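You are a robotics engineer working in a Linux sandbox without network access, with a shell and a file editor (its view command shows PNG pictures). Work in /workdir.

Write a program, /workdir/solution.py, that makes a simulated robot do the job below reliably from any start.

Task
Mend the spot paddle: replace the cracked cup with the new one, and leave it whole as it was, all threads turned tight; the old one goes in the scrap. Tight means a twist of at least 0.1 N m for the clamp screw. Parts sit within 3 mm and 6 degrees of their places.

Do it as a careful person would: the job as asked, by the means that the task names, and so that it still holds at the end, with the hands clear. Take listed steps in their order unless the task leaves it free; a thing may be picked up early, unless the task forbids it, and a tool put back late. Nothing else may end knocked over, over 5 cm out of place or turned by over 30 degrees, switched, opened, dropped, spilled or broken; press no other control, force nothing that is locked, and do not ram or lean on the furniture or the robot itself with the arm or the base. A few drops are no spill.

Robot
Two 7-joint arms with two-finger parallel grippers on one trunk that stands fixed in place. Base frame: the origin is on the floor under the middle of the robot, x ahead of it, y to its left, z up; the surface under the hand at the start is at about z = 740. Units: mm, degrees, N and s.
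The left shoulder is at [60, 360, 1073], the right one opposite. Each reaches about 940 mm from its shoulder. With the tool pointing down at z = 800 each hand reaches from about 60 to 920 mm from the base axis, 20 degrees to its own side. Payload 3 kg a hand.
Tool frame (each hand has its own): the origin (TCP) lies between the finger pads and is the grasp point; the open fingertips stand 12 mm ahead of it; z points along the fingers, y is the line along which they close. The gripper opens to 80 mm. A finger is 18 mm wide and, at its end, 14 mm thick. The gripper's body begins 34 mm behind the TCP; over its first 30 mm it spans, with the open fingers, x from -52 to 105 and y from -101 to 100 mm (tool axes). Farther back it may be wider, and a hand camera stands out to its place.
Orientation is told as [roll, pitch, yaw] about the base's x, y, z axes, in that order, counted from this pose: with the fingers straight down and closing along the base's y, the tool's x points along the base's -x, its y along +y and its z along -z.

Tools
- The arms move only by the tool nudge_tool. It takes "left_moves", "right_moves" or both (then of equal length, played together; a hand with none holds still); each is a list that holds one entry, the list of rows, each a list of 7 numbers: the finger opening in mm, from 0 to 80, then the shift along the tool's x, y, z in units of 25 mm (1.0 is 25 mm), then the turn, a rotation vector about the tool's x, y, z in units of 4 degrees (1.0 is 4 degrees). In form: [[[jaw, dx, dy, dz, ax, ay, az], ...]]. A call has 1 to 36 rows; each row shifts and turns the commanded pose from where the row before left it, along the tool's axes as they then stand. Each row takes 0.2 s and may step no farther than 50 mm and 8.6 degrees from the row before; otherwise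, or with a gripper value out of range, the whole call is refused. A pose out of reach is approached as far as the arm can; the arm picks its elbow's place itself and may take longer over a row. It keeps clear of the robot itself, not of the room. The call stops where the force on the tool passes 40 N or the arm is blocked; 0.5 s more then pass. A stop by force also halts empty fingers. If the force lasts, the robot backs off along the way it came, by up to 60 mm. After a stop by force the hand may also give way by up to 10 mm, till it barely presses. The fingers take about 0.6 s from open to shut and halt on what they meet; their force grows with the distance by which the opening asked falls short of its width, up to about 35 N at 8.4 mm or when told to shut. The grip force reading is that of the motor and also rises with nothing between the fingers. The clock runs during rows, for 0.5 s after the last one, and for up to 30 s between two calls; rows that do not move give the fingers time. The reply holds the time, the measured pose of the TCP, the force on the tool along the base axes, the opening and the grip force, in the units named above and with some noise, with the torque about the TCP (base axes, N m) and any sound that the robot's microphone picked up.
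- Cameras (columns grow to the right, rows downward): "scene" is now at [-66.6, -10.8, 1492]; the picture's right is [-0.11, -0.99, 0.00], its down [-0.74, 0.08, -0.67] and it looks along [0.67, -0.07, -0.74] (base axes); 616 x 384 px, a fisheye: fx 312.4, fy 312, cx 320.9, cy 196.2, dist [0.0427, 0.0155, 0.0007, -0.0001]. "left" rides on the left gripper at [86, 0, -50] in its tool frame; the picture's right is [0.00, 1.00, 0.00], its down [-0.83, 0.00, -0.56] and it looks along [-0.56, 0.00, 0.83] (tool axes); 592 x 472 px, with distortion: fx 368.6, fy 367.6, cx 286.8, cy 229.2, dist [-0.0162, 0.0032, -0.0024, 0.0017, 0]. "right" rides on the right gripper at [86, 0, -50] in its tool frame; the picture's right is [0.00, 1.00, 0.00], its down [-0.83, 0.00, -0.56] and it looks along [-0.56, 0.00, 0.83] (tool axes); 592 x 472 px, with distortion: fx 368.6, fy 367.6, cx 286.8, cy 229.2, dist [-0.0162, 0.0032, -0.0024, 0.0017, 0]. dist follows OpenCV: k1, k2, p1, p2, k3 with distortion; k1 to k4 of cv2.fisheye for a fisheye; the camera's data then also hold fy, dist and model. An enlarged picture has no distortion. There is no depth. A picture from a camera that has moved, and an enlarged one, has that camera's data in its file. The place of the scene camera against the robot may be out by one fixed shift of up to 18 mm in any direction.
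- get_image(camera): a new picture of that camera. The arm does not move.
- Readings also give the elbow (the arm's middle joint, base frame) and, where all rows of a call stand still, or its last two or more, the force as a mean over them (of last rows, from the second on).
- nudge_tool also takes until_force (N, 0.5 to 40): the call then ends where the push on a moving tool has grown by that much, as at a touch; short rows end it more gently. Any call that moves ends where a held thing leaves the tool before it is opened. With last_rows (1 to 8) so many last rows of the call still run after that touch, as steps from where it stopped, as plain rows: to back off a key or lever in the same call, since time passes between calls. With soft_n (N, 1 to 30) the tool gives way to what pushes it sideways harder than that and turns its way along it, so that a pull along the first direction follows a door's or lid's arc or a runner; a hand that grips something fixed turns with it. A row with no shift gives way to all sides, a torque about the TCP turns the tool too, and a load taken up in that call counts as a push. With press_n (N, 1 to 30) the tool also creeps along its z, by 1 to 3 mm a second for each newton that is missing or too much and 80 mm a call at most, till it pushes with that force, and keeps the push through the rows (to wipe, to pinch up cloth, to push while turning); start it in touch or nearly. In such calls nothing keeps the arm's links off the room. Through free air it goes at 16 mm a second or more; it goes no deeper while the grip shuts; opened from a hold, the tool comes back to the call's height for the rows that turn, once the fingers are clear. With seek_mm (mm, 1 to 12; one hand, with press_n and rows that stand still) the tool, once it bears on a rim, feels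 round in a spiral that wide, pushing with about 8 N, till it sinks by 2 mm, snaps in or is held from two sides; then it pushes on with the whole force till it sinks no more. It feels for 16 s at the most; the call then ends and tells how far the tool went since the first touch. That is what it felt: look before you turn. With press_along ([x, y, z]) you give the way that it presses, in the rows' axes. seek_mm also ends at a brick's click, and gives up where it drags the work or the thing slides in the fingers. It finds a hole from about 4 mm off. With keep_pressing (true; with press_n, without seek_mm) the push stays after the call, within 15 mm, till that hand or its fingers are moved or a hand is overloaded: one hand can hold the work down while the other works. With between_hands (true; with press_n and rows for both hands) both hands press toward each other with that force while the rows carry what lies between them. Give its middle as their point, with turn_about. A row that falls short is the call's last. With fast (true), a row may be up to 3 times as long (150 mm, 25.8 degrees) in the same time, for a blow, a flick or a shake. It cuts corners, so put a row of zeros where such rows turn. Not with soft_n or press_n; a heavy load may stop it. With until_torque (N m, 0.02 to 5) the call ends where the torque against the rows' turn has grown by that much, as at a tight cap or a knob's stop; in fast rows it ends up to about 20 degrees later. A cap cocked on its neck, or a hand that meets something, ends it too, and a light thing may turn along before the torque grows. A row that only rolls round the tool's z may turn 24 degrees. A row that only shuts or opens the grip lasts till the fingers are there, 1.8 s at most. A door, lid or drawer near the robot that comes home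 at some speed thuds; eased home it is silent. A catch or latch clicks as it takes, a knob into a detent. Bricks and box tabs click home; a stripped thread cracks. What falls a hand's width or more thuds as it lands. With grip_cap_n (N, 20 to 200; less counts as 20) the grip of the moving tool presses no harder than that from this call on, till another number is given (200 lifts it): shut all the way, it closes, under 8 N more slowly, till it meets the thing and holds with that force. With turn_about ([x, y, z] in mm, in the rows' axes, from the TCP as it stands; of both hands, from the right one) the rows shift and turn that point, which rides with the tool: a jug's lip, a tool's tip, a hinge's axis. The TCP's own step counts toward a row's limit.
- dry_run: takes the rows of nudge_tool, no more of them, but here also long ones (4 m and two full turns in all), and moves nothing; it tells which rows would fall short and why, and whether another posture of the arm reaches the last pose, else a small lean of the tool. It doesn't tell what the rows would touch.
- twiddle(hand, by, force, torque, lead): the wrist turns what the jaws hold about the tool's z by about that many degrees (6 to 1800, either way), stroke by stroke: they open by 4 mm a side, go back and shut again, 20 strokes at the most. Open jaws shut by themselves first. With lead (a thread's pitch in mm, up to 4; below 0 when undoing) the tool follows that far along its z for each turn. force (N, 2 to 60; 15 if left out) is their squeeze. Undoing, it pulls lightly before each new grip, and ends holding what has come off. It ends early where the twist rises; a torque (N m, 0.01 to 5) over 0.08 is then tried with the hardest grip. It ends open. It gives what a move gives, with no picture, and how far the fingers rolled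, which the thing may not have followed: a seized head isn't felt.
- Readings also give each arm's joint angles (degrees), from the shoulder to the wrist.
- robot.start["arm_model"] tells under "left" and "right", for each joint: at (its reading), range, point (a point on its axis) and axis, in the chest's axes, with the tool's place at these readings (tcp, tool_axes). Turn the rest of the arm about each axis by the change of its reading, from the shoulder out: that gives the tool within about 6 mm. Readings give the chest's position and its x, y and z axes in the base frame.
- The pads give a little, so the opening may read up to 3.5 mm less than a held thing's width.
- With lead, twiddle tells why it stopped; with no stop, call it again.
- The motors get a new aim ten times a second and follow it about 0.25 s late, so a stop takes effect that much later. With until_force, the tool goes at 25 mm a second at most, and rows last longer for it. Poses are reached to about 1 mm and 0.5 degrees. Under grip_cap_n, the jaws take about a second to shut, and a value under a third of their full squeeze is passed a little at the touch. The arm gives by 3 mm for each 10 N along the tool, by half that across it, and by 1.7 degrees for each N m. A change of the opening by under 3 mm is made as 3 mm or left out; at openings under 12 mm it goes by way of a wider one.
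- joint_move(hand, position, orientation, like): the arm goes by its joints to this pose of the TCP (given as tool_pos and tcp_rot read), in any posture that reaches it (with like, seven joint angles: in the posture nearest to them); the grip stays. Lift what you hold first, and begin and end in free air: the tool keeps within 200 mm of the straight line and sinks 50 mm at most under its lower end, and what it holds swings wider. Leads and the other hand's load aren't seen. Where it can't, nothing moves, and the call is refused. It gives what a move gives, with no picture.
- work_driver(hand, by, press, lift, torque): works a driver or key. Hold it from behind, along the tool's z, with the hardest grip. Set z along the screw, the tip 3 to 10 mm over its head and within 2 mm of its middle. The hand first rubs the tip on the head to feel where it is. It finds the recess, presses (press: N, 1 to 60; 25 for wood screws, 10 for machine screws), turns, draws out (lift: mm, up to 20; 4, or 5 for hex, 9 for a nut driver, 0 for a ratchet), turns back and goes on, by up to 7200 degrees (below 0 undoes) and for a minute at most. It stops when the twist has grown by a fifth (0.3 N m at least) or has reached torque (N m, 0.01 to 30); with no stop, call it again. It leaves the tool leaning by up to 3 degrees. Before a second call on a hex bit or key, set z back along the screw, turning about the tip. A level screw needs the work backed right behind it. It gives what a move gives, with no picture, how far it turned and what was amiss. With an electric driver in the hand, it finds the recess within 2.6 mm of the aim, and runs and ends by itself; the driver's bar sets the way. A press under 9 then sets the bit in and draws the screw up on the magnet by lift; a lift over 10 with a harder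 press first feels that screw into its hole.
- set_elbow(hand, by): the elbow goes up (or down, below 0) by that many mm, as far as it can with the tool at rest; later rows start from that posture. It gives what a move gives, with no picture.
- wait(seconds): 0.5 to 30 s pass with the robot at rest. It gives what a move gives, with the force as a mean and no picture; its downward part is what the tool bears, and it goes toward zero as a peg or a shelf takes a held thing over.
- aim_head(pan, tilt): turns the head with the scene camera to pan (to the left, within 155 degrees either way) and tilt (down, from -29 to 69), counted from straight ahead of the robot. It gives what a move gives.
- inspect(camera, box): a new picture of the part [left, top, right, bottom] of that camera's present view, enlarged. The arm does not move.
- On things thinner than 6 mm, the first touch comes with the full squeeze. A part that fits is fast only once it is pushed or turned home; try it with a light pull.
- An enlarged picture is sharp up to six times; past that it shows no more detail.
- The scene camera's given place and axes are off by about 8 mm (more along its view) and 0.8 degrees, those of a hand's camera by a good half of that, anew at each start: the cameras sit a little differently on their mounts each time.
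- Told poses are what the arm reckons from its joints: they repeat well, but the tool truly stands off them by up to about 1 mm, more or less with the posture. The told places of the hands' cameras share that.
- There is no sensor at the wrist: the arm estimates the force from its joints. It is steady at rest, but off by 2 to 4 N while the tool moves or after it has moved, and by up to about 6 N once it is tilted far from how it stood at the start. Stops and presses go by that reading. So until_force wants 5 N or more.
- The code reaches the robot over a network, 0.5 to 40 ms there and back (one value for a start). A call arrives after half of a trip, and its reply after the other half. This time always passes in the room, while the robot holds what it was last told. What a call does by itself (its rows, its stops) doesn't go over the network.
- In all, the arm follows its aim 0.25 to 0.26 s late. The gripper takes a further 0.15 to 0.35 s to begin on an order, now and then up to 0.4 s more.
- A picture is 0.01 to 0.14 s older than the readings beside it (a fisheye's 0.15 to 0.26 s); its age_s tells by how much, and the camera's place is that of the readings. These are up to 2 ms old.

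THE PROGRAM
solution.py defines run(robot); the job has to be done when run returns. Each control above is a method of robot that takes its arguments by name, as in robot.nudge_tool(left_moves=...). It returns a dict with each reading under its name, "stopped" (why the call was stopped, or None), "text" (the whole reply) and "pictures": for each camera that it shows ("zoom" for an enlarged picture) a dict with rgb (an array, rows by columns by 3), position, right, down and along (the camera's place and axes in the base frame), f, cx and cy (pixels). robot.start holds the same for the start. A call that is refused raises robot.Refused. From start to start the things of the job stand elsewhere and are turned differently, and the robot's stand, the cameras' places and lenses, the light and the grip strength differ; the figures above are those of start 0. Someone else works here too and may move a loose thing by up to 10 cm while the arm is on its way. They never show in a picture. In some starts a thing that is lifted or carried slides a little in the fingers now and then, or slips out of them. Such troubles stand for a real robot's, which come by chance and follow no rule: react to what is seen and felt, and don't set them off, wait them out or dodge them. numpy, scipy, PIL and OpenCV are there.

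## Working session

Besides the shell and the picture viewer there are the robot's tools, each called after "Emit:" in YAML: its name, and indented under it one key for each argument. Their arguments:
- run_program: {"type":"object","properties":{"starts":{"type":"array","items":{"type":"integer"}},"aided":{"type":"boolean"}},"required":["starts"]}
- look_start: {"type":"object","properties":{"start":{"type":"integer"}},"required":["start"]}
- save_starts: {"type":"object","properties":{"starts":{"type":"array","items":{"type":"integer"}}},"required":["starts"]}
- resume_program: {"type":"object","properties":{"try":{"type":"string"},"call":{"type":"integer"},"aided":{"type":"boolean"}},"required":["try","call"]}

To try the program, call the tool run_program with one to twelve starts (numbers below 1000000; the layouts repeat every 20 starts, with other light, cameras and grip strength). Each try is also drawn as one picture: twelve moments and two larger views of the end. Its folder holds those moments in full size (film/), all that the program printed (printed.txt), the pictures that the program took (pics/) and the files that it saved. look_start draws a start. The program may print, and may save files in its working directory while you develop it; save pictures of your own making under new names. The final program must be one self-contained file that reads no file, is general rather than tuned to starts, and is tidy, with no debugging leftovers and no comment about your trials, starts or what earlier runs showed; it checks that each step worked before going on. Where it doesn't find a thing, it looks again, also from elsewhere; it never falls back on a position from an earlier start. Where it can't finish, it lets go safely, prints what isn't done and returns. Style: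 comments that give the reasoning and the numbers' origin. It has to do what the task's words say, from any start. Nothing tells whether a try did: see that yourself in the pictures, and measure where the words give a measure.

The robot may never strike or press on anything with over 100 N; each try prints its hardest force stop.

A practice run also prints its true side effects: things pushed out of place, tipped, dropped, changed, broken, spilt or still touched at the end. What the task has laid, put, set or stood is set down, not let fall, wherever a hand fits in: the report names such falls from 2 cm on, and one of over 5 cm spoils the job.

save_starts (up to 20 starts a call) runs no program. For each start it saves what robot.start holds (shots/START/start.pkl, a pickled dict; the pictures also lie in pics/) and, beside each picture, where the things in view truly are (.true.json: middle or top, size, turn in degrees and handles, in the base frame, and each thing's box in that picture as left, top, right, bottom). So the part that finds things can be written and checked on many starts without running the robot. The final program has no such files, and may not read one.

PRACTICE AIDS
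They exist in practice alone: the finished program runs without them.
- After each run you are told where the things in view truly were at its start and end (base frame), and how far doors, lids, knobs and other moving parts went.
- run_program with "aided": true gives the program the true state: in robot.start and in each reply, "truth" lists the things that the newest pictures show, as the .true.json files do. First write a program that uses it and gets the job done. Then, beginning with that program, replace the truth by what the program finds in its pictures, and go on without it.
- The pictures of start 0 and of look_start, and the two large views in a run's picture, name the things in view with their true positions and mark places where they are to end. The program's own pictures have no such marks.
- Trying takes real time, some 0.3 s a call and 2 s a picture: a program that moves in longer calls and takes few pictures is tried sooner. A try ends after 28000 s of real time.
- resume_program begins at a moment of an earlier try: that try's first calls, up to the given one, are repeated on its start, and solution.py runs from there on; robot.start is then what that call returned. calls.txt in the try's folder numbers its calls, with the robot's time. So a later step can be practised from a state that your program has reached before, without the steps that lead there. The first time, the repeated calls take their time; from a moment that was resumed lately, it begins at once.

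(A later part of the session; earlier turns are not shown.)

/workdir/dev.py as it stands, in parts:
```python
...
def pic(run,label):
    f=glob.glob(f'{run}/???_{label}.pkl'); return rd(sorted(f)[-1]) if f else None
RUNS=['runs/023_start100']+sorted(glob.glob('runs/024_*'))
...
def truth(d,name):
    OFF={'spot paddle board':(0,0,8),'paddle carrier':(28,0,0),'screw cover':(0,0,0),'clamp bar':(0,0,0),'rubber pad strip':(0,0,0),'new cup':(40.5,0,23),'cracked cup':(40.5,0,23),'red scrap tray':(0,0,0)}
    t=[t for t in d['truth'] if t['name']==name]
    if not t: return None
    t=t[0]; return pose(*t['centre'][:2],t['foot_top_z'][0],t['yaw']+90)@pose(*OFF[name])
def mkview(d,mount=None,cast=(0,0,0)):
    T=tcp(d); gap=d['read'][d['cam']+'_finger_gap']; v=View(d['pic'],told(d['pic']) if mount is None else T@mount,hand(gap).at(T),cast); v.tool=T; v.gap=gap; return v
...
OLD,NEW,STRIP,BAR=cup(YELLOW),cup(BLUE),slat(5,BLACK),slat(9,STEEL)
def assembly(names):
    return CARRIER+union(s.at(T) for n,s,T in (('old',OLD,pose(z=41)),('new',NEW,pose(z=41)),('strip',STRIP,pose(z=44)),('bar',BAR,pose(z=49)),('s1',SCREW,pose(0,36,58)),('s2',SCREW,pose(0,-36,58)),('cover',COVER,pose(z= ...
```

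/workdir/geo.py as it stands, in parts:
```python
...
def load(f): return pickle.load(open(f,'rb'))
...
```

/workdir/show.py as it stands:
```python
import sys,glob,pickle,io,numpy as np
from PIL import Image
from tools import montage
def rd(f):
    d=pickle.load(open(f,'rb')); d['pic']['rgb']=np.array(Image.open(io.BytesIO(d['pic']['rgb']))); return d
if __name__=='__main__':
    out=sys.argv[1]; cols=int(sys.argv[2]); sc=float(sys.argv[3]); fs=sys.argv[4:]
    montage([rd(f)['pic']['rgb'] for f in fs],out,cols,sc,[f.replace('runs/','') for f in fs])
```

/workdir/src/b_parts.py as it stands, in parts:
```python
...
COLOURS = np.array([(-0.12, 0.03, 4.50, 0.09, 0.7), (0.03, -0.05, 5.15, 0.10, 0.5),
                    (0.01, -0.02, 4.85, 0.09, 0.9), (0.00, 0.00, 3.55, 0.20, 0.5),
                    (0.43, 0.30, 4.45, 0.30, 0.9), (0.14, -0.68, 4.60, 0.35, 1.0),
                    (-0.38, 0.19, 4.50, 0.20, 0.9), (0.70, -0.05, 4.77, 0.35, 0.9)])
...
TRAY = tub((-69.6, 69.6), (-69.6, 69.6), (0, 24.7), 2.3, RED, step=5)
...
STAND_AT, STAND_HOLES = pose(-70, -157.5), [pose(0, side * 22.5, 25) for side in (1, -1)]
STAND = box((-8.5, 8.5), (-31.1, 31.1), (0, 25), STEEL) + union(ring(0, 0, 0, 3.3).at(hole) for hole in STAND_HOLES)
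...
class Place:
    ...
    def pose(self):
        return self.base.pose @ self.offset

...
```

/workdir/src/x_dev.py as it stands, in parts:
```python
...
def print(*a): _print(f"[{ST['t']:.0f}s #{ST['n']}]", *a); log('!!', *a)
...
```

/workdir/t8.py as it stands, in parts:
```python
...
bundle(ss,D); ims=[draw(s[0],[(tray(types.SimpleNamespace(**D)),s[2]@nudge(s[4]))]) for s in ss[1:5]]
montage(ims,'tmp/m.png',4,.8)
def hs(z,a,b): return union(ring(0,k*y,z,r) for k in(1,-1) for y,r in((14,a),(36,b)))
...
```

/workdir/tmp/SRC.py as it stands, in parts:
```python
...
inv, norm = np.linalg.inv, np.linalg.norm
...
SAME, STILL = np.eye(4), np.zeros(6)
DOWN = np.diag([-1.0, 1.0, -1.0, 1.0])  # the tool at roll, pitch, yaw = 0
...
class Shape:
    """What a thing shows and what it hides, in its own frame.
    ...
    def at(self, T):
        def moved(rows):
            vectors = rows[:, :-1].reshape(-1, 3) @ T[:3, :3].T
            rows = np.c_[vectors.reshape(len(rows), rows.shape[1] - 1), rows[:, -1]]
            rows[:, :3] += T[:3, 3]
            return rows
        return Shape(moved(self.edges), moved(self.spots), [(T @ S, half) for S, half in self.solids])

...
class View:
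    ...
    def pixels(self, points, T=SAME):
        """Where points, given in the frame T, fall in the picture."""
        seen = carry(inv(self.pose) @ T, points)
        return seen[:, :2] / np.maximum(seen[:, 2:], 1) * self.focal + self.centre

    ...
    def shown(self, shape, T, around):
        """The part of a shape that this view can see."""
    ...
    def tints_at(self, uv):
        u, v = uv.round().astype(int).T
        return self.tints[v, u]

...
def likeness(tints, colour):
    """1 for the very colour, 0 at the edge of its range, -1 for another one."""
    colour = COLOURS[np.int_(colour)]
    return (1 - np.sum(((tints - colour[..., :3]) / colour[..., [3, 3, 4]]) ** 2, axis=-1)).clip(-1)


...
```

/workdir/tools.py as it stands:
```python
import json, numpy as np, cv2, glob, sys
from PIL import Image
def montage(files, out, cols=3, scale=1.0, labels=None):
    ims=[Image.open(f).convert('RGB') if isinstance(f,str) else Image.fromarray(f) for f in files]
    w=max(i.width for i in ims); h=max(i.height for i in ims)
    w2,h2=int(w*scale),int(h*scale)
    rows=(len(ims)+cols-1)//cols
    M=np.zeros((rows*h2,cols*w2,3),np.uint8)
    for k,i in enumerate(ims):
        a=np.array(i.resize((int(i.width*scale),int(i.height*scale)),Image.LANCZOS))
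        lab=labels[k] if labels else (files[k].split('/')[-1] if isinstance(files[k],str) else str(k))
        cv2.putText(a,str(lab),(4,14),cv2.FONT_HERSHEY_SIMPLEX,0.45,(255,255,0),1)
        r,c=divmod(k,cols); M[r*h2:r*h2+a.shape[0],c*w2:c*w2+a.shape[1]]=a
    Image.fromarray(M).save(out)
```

```bash
cd /workdir; grep -v "^  " runs/027_start121/log.txt | cut -c1-190 | head -90
```

```text
> calibrate right
> calibrate left
SEEK v1 scrap tray (array([ 627.6, -192.2,  744.9,   -0.1,   -0.1,   89.9]), [0.76, 0.53], 'ERR [ 2.6 -2.2 -2.7] yaw 89.9 tilt 0/0') 0.9
FIT v2 scrap tray True 0.65 0.56 at [ 625.1 -190.3  747.7   -0.1    0.2   89.9]  ERR [ 0.1 -0.3  0. ] yaw 89.9 tilt 0/0
SEEK v3 new cup (array([623.3,  10. , 768.4,  -0.1,  -0.4, 100.9]), [0.84, 1.0], 'ERR [ 2.   0.8 -2.6] yaw -0.1 tilt 0/0') 0.7
FIT v4 new cup True 0.89 1.00 at [621.9   9.3 769.9  -0.9   0.1 100.7]  ERR [ 0.5 -0.1 -0.4] yaw -0.3 tilt 1/0
> bring left screw cover board [-122.  190.    8.    0.    0.    0.]
FIT v5 carrier True 0.88 0.70 at [504.9 -50.  747.8   0.2  -0.1   0.1] moved [ 0.   0.4 -0.2  0.2 -0.1  0. ] ERR [-0.1 -0.1 -0.7] yaw 0.1 tilt 0/0
> pick left screw cover [  0.    0.   14.  127.3 127.3   0. ]
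> put left board [-122.  190.    8.    0.    0.    0.]
HELD v6 screw cover [0.82, 0.89, 0.91] [ 4.2 -0.1 -0.5 -1.5  0.7  0.1] ERR [-0.6 -4.7  0. ] yaw 0.1 tilt 2/0
HELD v7 screw cover [0.91, 0.9, 0.9] [ 0. -0. -0.  0.  0. -0.] ERR [-0.3 -4.6 -0.1] yaw 0.1 tilt 0/2
FIT v8 screw cover True 0.94 0.97 at [412.7 143.7 756.3  -0.4  -0.1   0. ] moved [ 0.   4.2  0.4 -0.4 -0.1 -0. ] ERR [ 0.7 -0.2  0.3] yaw 0.0 tilt 0/0
> spin left screw -1 21
> straddle left screw 50
FIT v9 carrier True 0.84 0.78 at [505.1 -49.9 748.4   0.1  -0.1   0.1] moved [ 0.2  0.1  0.5 -0.1  0.   0.1] ERR [ 0.1  0.  -0.1] yaw 0.1 tilt 0/0
> bring right left screw stand [ 0.  22.5 25.   0.   0.   0. ]
FIT v10 left screw True 0.79 1.00 at [505.8 -14.1 809.8   0.9   0.8   0.9] moved [ 0.9 -0.1 -0.6  0.8  0.8  0.8] ERR [-0.3 -1.   0.4] yaw -42.1 tilt 1/0
> pick right left screw [   0.     0.     9.5  127.3 -127.3   -0. ]
> put right stand [ 0.  22.5 25.   0.   0.   0. ]
HELD v11 left screw [0.2, 0.73, 0.73] [ 2.2  0.   0.7 -0.8 -0.6 -0.2] ERR [0.5 0.4 0.6] yaw -44.8 tilt 1/1
FIT v12 stand True 0.91 0.91 at [ 465.  -207.9  748.7   -0.2    0.7   -0.1] moved [-0.1  0.1  0.8 -0.2  0.7 -0.2] 
FIT v13 left screw True 0.68 1.00 at [ 464.7 -186.   773.8   -0.7    0.1    3.9] moved [-0.6 -0.7  0.1 -0.5 -0.6  4. ] ERR [-0.3 -0.1  1.4] yaw -39.1 tilt 1/0
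> spin right screw -1 21
> straddle right screw 50
FIT v14 carrier True 0.82 0.80 at [505.6 -48.8 748.4   0.   -0.1   0.1] moved [ 0.5  1.1  0.1 -0.1 -0.  -0. ] ERR [-0.4  0.2 -0. ] yaw 0.1 tilt 0/0
> bring right right screw stand [  0.  -22.5  25.    0.    0.    0. ]
FIT v15 right screw True 0.73 1.00 at [504.9 -87.8 811.6  -0.8   0.3   2.4] moved [-0.6 -3.1  1.1 -0.8  0.4  2.3] ERR [-0.1 -2.   2.2] yaw -27.6 tilt 1/0
> pick right right screw [   0.     0.     9.5  127.3 -127.3   -0. ]
> put right stand [  0.  -22.5  25.    0.    0.    0. ]
HELD v16 right screw [0.34, 0.74, 0.72] [ 2.1  0.1 -1.  -0.3  0.7 -0.1] ERR [-0.3  0.5  1. ] yaw -28.0 tilt 1/1
FIT v17 stand True 0.82 0.91 at [ 464.8 -206.5  747.2   -0.5    0.4    0.9] moved [-0.2  1.3 -1.6 -0.4 -0.3  1. ] 
FIT v18 right screw True 0.77 1.00 at [ 466.1 -228.7  772.8   -2.     0.1    2. ] moved [ 0.8  0.1  0.4 -1.5 -0.3  1.1] ERR [ 0.1 -0.1  0.4] yaw -26.0 tilt 2/0
> bring left clamp bar board [-65. 190.   8.   0.   0.   0.]
FIT v19 carrier True 0.86 0.78 at [505.2 -49.5 747.8   0.   -0.   -0.1] moved [-0.4 -0.8 -0.6  0.   0.1 -0.2] ERR [ 0.2 -0.5 -0.6] yaw -0.1 tilt 0/0
> pick left clamp bar [  0.    0.   16.5 127.3 127.3   0. ]
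> put left board [-65. 190.   8.   0.   0.   0.]
HELD v20 clamp bar [0.72, 0.86, 0.85] [ 1.6  0.1 -1.6 -0.   1.5 -0.1] ERR [ 0.2 -2.2 -1.8] yaw -0.2 tilt 1/0
FIT v21 clamp bar True 0.88 0.86 at [470.1 141.1 755.2  -0.5   0.   -0.2] moved [ 0.5  1.6 -0.7 -0.5  0.  -0.3] ERR [ 0.2 -0.8 -0.3] yaw -0.2 tilt 1/0
> bring left pad strip board [ -8. 190.   8.   0.   0.   0.]
FIT v22 carrier True 0.87 0.74 at [505.  -49.5 747.8  -0.1  -0.1  -0. ] moved [-0.2  0.  -0.  -0.1 -0.1  0.1] ERR [-0.1 -0.4 -0.6] yaw -0.0 tilt 0/0
> pick left pad strip [  0.  -46.   12.9 127.3 127.3   0. ]
> put left board [ -8. 190.   8.   0.   0.   0.]
HELD v23 pad strip [0.17, 0.94, 0.95] [-2.7 -0.1 -0.9 -0.8  8.4 -0.4] ERR [ 0.2 -0.1 -0.1] yaw -0.4 tilt 8/8
HELD v24 pad strip [0.93, 0.93, 0.93] [ 0.  0. -0.  0.  0.  0.] ERR [-0.2  0.2 -0.2] yaw 0.0 tilt 0/1
FIT v25 pad strip True 0.93 1.00 at [526.1 139.4 755.9  -0.1  -0.8   0.1] moved [-0.5 -0.3 -0.1 -0.1 -0.8 -0. ] ERR [0.1 0.4 0.4] yaw 0.1 tilt 1/0
> bring right cracked cup scrap tray [41.   0.  26.7  0.   0.   0. ]
FIT v26 carrier True 0.58 0.93 at [505.5 -49.  748.6  -0.7  -0.1  -0.2] moved [ 0.5  0.5  0.7 -0.6  0.  -0.1] ERR [0.4 0.5 0.1] yaw -0.2 tilt 1/0
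> pick right cracked cup [-55.   0.   6. 180.  -0.   0.]
> put right scrap tray [41.   0.  26.7  0.   0.   0. ]
HELD v27 cracked cup [0.15, 0.83, 0.82] [-0.3  0.1 -4.2 -0.3  4.3 -0.2] ERR [-0.4 -0.1  0.8] yaw 0.5 tilt 5/5
FIT v28 scrap tray False 0.70 0.41 at [ 625.  -188.9  748.6    0.3    0.3   90.1] moved [ 1.4  0.   0.9  0.3 -0.2  0.2] ERR [0.1 1.1 1. ] yaw -89.9 tilt 0/0
> find right scrap tray
FIT v29 carrier True 0.80 0.84 at [505.4 -49.3 747.4   0.7   0.    0. ] moved [-0.1 -0.3 -1.2  1.4  0.1  0.2] ERR [ 0.4 -0.7 -1.1] yaw 0.0 tilt 1/0
SEEK v30 scrap tray (array([ 661.6, -160.2,  748.8,   -0.1,    0.3,   56.3]), [0.7, 0.29], 'ERR [36.6 29.8  1.2] yaw 56.3 tilt 0/0') 1.4
FIT v31 scrap tray False 0.24 0.18 at [ 654.7 -158.9  745.    -6.9   -4.2   58.1] moved [ 31.5 -29.6  -2.5  -7.6   1.7 -31.7] ERR [28.2 31.9 -2.7] yaw 58.2 tilt 8/0
FIT v32 carrier True 0.65 0.88 at [505.6 -48.7 748.3   0.    0.2  -0.3] moved [ 0.2  0.5  1.  -0.6  0.2 -0.4] ERR [ 0.7  0.4 -0. ] yaw -0.3 tilt 0/0
SEEK v33 scrap tray (array([ 628.1, -212.5,  744. ,   -0.1,   -0.3,   51.1]), [0.36, 0.25], 'ERR [  3.  -22.5  -3.6] yaw 51.1 tilt 0/0') 1.2
FIT v34 carrier True 0.92 0.71 at [505.  -49.1 747.9  -1.1   0.2  -0.2] moved [-0.6 -0.4 -0.4 -1.1 -0.   0.2] ERR [ 0.1  0.6 -0.4] yaw -0.2 tilt 1/0
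SEEK v35 scrap tray (array([ 626. , -190.5,  746.3,   -0.8,    0. ,   90. ]), [0.81, 0.55], 'ERR [ 0.8 -0.3 -1.3] yaw 90.0 tilt 1/0') 1.4
FIT v36 scrap tray False 0.75 0.37 at [ 624.8 -189.7  748.1    1.1   -0.7   89.7] moved [ 0.6  0.2  0.4  0.2 -1.3 -0.2] ERR [-0.1  0.   0.4] yaw 89.7 tilt 1/0
FIT v37 carrier True 0.79 0.78 at [505.3 -48.8 746.8   0.3   0.6  -0.1] moved [ 0.3  0.3 -1.1  1.3  0.4  0. ] ERR [ 0.6  0.1 -1.4] yaw -0.1 tilt 1/0
SEEK v38 scrap tray (array([ 627.5, -189.3,  746.5,    0.1,   -0.4,   89.8]), [0.65, 0.44], 'ERR [ 2.4  0.6 -1.1] yaw 89.8 tilt 0/0') 1.1
FIT v39 scrap tray False 0.70 0.31 at [ 624.8 -189.8  747.5    1.1   -0.8   89.6] moved [ 0.5  0.2 -0.2  0.1 -1.4 -0.3] ERR [-0.1 -0.  -0.1] yaw 89.6 tilt 1/0
FIT v40 carrier True 0.85 0.85 at [507.2 -47.1 746.7  -0.9   0.4  -1.2] moved [ 1.8  1.7 -0.1 -1.2 -0.2 -1. ] ERR [ 2.4  3.  -1.5] yaw -1.2 tilt 1/0
SEEK v41 scrap tray None 0.3
FIT v42 carrier True 0.70 0.84 at [505.5 -49.  747.1  -0.1   0.7   0.2] moved [-1.6 -2.   0.3  0.8  0.3  1.3] ERR [ 0.9 -0.  -1. ] yaw 0.2 tilt 1/0
SEEK v43 scrap tray None 0.3
FIT v44 carrier True 0.81 0.87 at [505.6 -49.4 747.8  -0.5   0.5  -0. ] moved [ 0.  -0.4  0.8 -0.4 -0.3 -0.2] ERR [ 0.8 -0.1 -0.4] yaw -0.0 tilt 1/0
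SEEK v45 scrap tray None 0.3
FIT v46 carrier True 0.71 0.88 at [505.4 -49.2 747.4   0.6   0.3  -0.1] moved [-0.2  0.3 -0.5  1.2 -0.2 -0. ] ERR [ 0.5 -0.5 -0.9] yaw -0.1 tilt 1/0
SEEK v47 scrap tray None 0.3
FIT v48 carrier True 0.88 1.00 at [504.3 -54.9 748.3  -0.2  -0.3   0.2] moved [-1.1 -5.8  1.  -0.9 -0.6  0.3] ERR [-0.9 -5.9 -0.3] yaw 0.2 tilt 0/0
SEEK v49 scrap tray None 0.3
!! Giving up: the scrap tray was not found. Not done: scrap the cracked cup; fit the new cup; fit the pad strip; fit the clamp bar; do up the left screw; do up the right screw; press the cov
> put right board [110.  150.   22.7   0.    0.    0. ]
HELD v50 cracked cup [0.22, 0.78, 0.77] [-0.1  0.1 -2.   0.2  3.5  0.1] ERR [-0.8  0.7  0.8] yaw 0.2 tilt 4/4
```

```bash
cd /workdir; cat > ov.py <<'E'
import sys,glob,numpy as np
from PIL import Image
from tools import montage
# ov.py run cols scale n n n   (or run:n)
run=sys.argv[1]; fs=[]
for a in sys.argv[4:]:
    r,n=(a.split(':') if ':' in a else (run,a)); fs.append(glob.glob(f'runs/{r.replace("_","_start")}/v{int(n):03d}_*.jpg')[0])
montage([np.array(Image.open(f)) for f in fs],'tmp/m.png',int(sys.argv[2]),float(sys.argv[3]),[f[5:].replace('start','') for f in fs])
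E
python ov.py 027_121 3 1.1 6 20 15 16 10 28; for r in 120 124 132; do grep -E "^(HELD|FIT.*screw)" runs/027_start$r/log.txt | cut -c1-170 | sed -E 's/at \[[^]]*\]//'; done
```

```text
HELD v6 screw cover [0.82, 0.85, 0.87] [ 0.   0.   0.   0.  -0.   0.1] ERR [ 0.2 -0.3  0.3] yaw 0.6 tilt 0/0
FIT v7 screw cover True 0.96 1.00  moved [ 0.  -3.1 -1.   0.   1.4 -0. ] ERR [-0.7 -2.4 -1.1] yaw 0.1 tilt 1/0
FIT v9 left screw True 0.88 1.00  moved [-0.4 -1.3  1.4  0.1  0.2 -2.1] ERR [ 0.1 -0.7  2.1] yaw -65.8 tilt 0/0
HELD v10 left screw [0.67, 0.83, 0.87] [ 1.1 -0.1 -1.4  0.4 -0.4 -0.6] ERR [-0.1 -0.1  0.4] yaw -66.5 tilt 1/1
FIT v12 left screw True 0.91 1.00  moved [ 0.4 -0.7  0.2 -0.5  0.2  0.3] ERR [-0.  -0.6  1.3] yaw -65.6 tilt 1/0
FIT v14 right screw True 0.87 1.00  moved [-0.4 -0.5 -0.3 -0.7 -0.4  1.2] ERR [0.3 0.2 0.6] yaw -45.4 tilt 1/0
HELD v15 right screw [0.57, 0.81, 0.78] [ 0.2 -0.   0.2  0.4  0.9 -1.3] ERR [-0.7  0.9  0.7] yaw -47.3 tilt 0/0
FIT v17 right screw True 0.82 1.00  moved [ 0.7  0.6 -0.8  0.8 -0.1  1.9] ERR [-0.6  1.5 -0.2] yaw -45.4 tilt 1/0
HELD v19 clamp bar [0.77, 0.8, 0.79] [-0.2  0.  -0.1 -0.   0.1 -0.1] ERR [-0.  -0.6 -0.5] yaw 0.3 tilt 0/0
HELD v22 pad strip [0.88, 0.9, 0.89] [ 0.   0.2 -0.1  0.  -0.1  0.1] ERR [-0.1  0.9 -0.6] yaw -0.5 tilt 0/1
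HELD v25 cracked cup [0.89, 0.89, 0.82] [-0.1 -0.1  0.1  0.  -0.5 -0.1] ERR [-0.2  0.3 -0.6] yaw 0.0 tilt 1/1
HELD v49 cracked cup [0.91, 0.91, 0.92] [-0.1  0.  -0.  -0.  -0.1  0. ] ERR [ 0.5  0.9 -0.1] yaw 0.1 tilt 0/0
HELD v8 screw cover [0.79, 0.91, 0.91] [-0.6 -0.  -0.4  0.6 -0.7 -0.1] ERR [-0.6  0.2 -0.7] yaw 0.2 tilt 1/0
FIT v9 screw cover True 0.96 1.00  moved [ 1.  -2.3 -0.6  0.1 -0.7  0.2] ERR [ 0.8 -1.7 -0.6] yaw 0.3 tilt 1/0
FIT v11 left screw True 0.80 1.00  moved [ 1.2  1.1 -0.2  0.8  0.2 -0.1] ERR [-0.1  0.   0.4] yaw -57.1 tilt 1/0
HELD v12 left screw [0.68, 0.74, 0.74] [ 0.3 -0.2  0.5 -0.8 -0.5  0.3] ERR [ 0.1 -0.2  0.1] yaw -57.7 tilt 1/1
FIT v14 left screw True 0.79 1.00  moved [-0.1 -0.2  0.5 -0.7 -1.1 -0.9] ERR [ 0.3 -1.1  1.5] yaw -59.2 tilt 2/0
FIT v16 right screw True 0.84 1.00  moved [-0.8 -3.   1.1  0.5  0.5  2.1] ERR [ 0.  -2.2  1.9] yaw -42.9 tilt 1/0
HELD v17 right screw [0.49, 0.85, 0.84] [ 2.4 -0.2 -0.9 -0.5 -0.5  1. ] ERR [ 0.3 -0.4  0.5] yaw -42.0 tilt 1/1
FIT v19 right screw True 0.87 1.00  moved [-0.4  0.1 -0.7 -0.5 -0.5  0.6] ERR [-0.1 -0.6  1.6] yaw -42.6 tilt 2/0
HELD v21 clamp bar [0.76, 0.74, 0.77] [-0.  -0.1  0.1 -0.   0.2  0.1] ERR [ 0.6 -0.6 -0.6] yaw 0.0 tilt 0/0
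HELD v24 pad strip [0.66, 0.91, 0.92] [-0.4 -0.1  0.3  0.3  0.8  0.8] ERR [-0.4 -0.5 -0.2] yaw -0.3 tilt 1/1
HELD v27 cracked cup [0.78, 0.82, 0.82] [ 0.1 -0.1  0.4 -0.1 -0.3  0.3] ERR [ 0.2 -0.5 -0.2] yaw 0.1 tilt 1/1
HELD v51 cracked cup [0.82, 0.82, 0.82] [-0.1 -0.   0.   0.1 -0.1 -0. ] ERR [-0.2  0.1  0.5] yaw 0.2 tilt 0/0
HELD v6 screw cover [0.71, 0.92, 0.91] [-0.3 -0.1 -1.7  0.2 -2.4 -1. ] ERR [ 0.3  0.3 -1.2] yaw -1.7 tilt 2/0
FIT v7 screw cover True 0.91 0.97  moved [-0.8 -1.   0.4 -0.5  0.2  0.1] ERR [ 0.5 -0.5  0.3] yaw -0.7 tilt 1/0
FIT v9 left screw True 0.80 1.00  moved [ 0.8 -1.3  1.2  0.4  0.5  1.4] ERR [ 0.5 -2.   2. ] yaw -39.3 tilt 1/0
HELD v10 left screw [0.38, 0.76, 0.78] [ 0.9 -0.1 -1.1 -1.2  0.1  0.6] ERR [ 1.  -0.2  0.3] yaw -38.1 tilt 1/2
HELD v12 left screw [0.77, 0.78, 0.77] [-0. -0. -0.  0.  0.  0.] ERR [ 0.7 -0.3 -0.1] yaw -38.6 tilt 0/1
FIT v14 left screw True 0.74 1.00  moved [-0.8  0.5 -0.4 -0.5 -1.   2.1] ERR [ 1.1 -0.7  0.3] yaw -36.6 tilt 1/0
FIT v16 right screw True 0.76 1.00  moved [ 0.1 -0.9 -0.1 -0.2 -0.8 -1.2] ERR [ 1.2 -0.6  0.5] yaw -52.2 tilt 1/0
HELD v17 right screw [0.65, 0.77, 0.82] [0.3 0.2 0.1 0.9 0.4 0.9] ERR [ 0.8 -0.5  0.5] yaw -51.0 tilt 1/1
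FIT v19 right screw True 0.81 1.00  moved [ 0.9 -0.3  0.1  0.2 -0.3  1.8] ERR [ 0.4 -1.3  1. ] yaw -48.9 tilt 1/0
HELD v21 clamp bar [0.6, 0.84, 0.83] [-0.6 -0.3  0.8  1.6 -0.1 -0.3] ERR [ 0.1  0.  -0.2] yaw -1.2 tilt 2/0
HELD v24 pad strip [0.84, 0.96, 0.96] [-0.2 -0.7  0.2 -0.8 -0.7  0.7] ERR [ 1.1 -0.   0.5] yaw -0.9 tilt 1/1
HELD v27 cracked cup [0.75, 0.77, 0.77] [-0.3 -0.1  0.1 -0.   0.   0.1] ERR [ 0.2 -0.   0.2] yaw 0.2 tilt 1/1
HELD v51 cracked cup [0.81, 0.77, 0.77] [-0.3  0.1  0.1  0.  -0.   0.2] ERR [ 0.8 -0.9 -0.3] yaw 0.3 tilt 0/0
```

View /workdir/tmp/m.png

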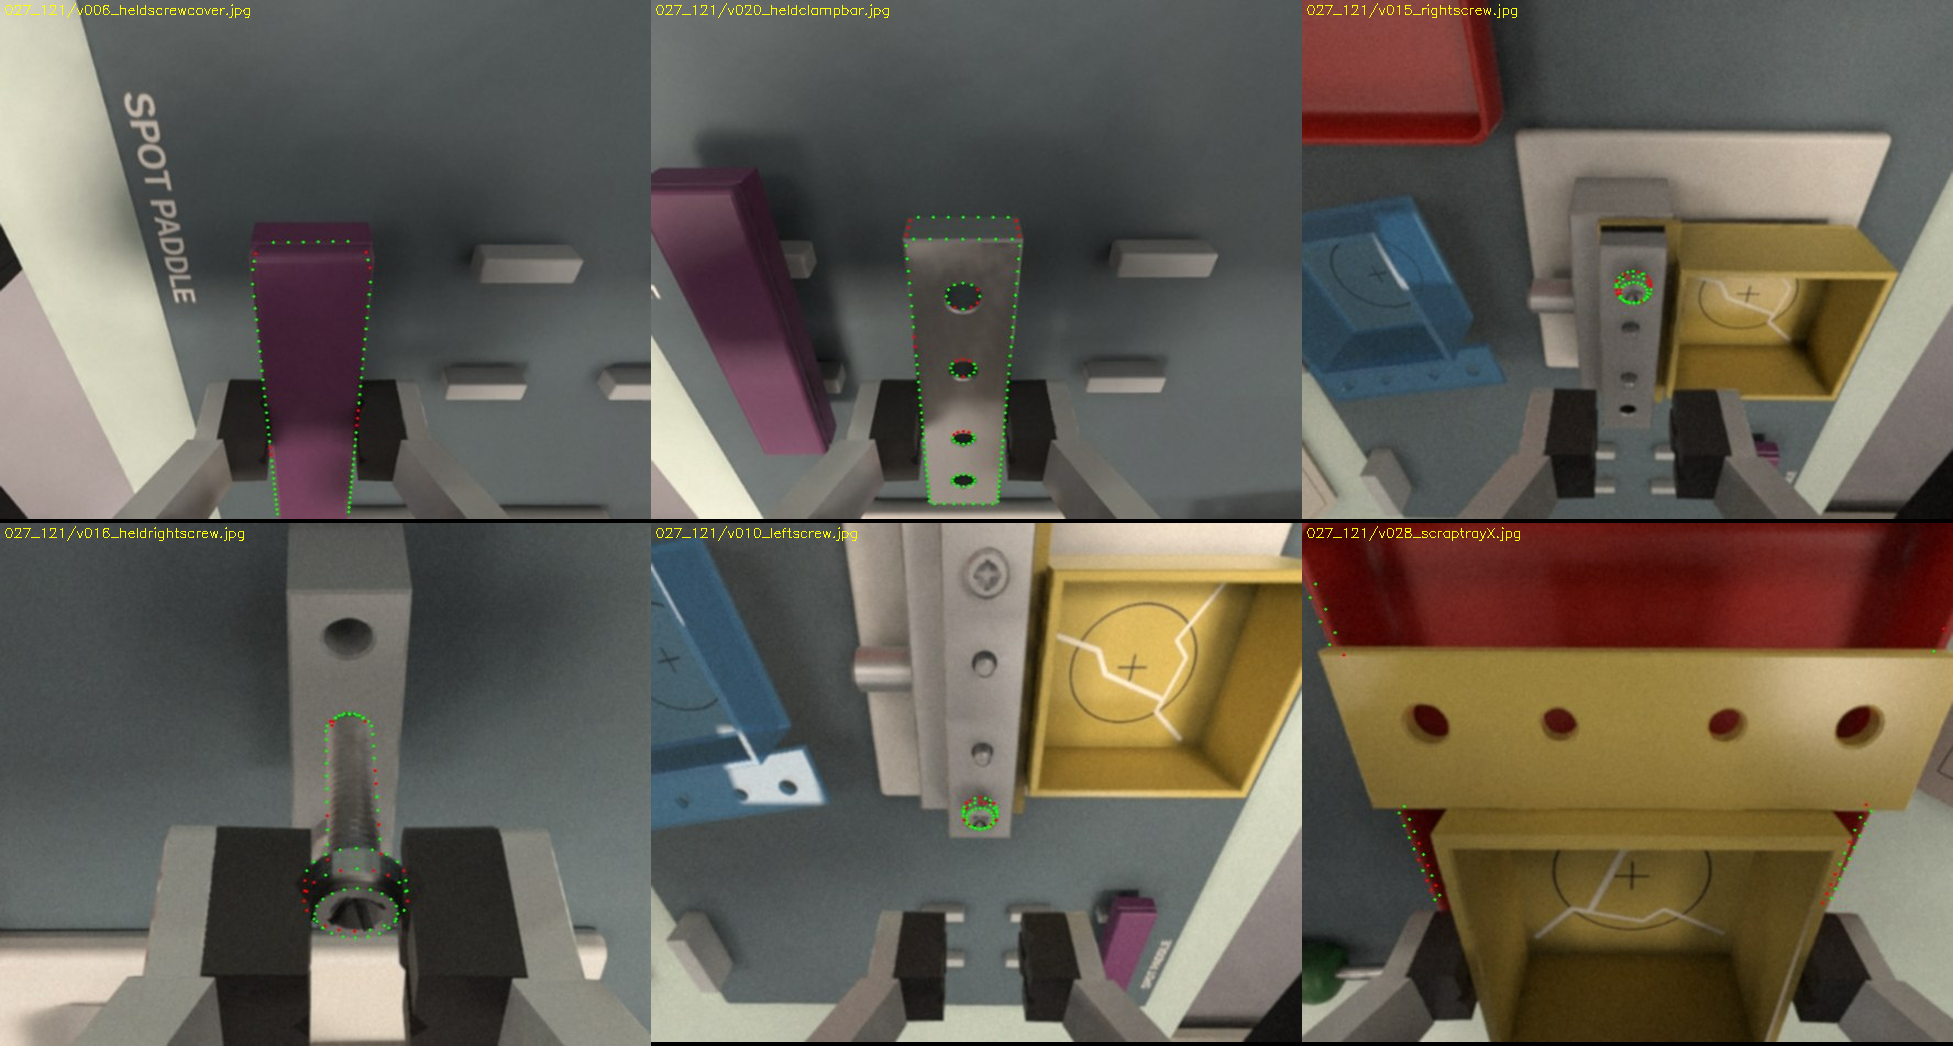

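```bash
cd /workdir; cat > tmp/q.py <<'E'
import sys; sys.path.insert(0,'/workdir')
from dev import *
ims=[]
for run,lab,b in (('runs/024_start106','coverover',(200,170,380,300)),('runs/024_start102','coverover',(200,170,380,300)),('runs/024_start106','stripover',(0,0,592,472)),('runs/024_start106','calB_left',(330,200,470,320)),('runs/024_start102','calD_left',(130,160,300,300)),('runs/024_start102','barover',(0,60,260,300))):
    im=pic(run,lab)['pic']['rgb'][b[1]:b[3],b[0]:b[2]]; k=480/im.shape[0]; ims.append(np.clip(cv2.resize(im,None,fx=k,fy=k,interpolation=cv2.INTER_CUBIC)*1.5,0,255).astype('uint8'))
montage(ims,'tmp/m.png',3,.9)
cal=pickle.load(open('tmp/cal.pkl','rb')); P={}
for run in RUNS:
  for h in 'left','right':
    M,C,B,cast=cal[run,h]; A=assembly('old strip bar cover').at(C); N=truth(pic(run,'calA_left'),'new cup'); TR=B@pose(90,-140)
    for k in 'ABCD':
        v=mkview(pic(run,f'cal{k}_{h}'),M,cast)
        for sh,T,ar in (A,SAME,Shape()),(NEW,N,A),(TRAY,TR,A),(STAND,B@STAND_AT,A):
            s=v.shown(sh,T,ar).spots; t=v.tints_at(v.pixels(s[:,:3],T))
            for c in set(s[:,6]): P.setdefault(int(c),[]).append(t[s[:,6]==c])
  for lab,sh,g in ('stripover',STRIP,pose(0,-46,12.9,-90)@DOWN),('barover',BAR,pose(0,0,16.5,-90)@DOWN):
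    d=pic(run,lab)
    if d is None: continue
    M,C,B,cast=cal[run,'left']; v=mkview(d,M,cast); T=v.tool@inv(g); s=v.shown(sh,T,Shape()).spots
    if v.gap>5: P.setdefault(int(s[0,6]),[]).append(v.tints_at(v.pixels(s[:,:3],T)))
for c,t in sorted(P.items()):
    per=[np.mean(likeness(x,c)>0) for x in t if len(x)>10]; t=np.concatenate(t); print(c,COLOURS[c],np.percentile(t,[5,25,50,75,95],axis=0).T.round(2).tolist(),np.percentile(per,[0,10,50]).round(2))
E
python tmp/q.py
```

```text
1 [ 0.03 -0.05  5.15  0.1   0.5 ] [[-0.04, 0.0, 0.01, 0.02, 0.05], [-0.1, -0.05, -0.04, -0.03, -0.01], [4.35, 4.74, 4.99, 5.12, 5.22]] [0.54 0.67 0.73]
2 [ 0.01 -0.02  4.85  0.09  0.9 ] [[-0.05, -0.02, 0.0, 0.03, 0.14], [-0.35, -0.07, -0.03, -0.01, 0.0], [4.09, 4.42, 4.58, 4.72, 5.05]] [0.06 0.17 0.94]
3 [0.   0.   3.55 0.2  0.5 ] [[-0.05, -0.02, -0.0, 0.01, 0.04], [-0.05, -0.01, 0.01, 0.02, 0.05], [3.12, 3.28, 3.41, 3.65, 3.9]] [0.83 0.95 1.  ]
4 [0.43 0.3  4.45 0.3  0.9 ] [[0.19, 0.3, 0.39, 0.45, 0.52], [-0.08, 0.18, 0.26, 0.32, 0.4], [3.9, 4.1, 4.32, 4.49, 4.71]] [0.54 0.54 1.  ]
5 [ 0.14 -0.68  4.6   0.35  1.  ] [[0.08, 0.11, 0.14, 0.18, 0.21], [-0.94, -0.79, -0.63, -0.51, -0.34], [3.88, 4.35, 4.57, 4.72, 4.97]] [0.52 0.76 0.9 ]
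6 [-0.38  0.19  4.5   0.2   0.9 ] [[-0.5, -0.45, -0.39, -0.33, -0.21], [0.1, 0.17, 0.21, 0.24, 0.27], [4.19, 4.33, 4.44, 4.57, 4.76]] [0.35 0.82 0.95]
7 [ 0.7  -0.05  4.77  0.35  0.9 ] [[0.41, 0.74, 1.07, 1.33, 1.64], [-0.23, -0.13, -0.08, -0.05, -0.0], [3.71, 3.97, 4.24, 4.59, 4.84]] [0.   0.   0.38]
```

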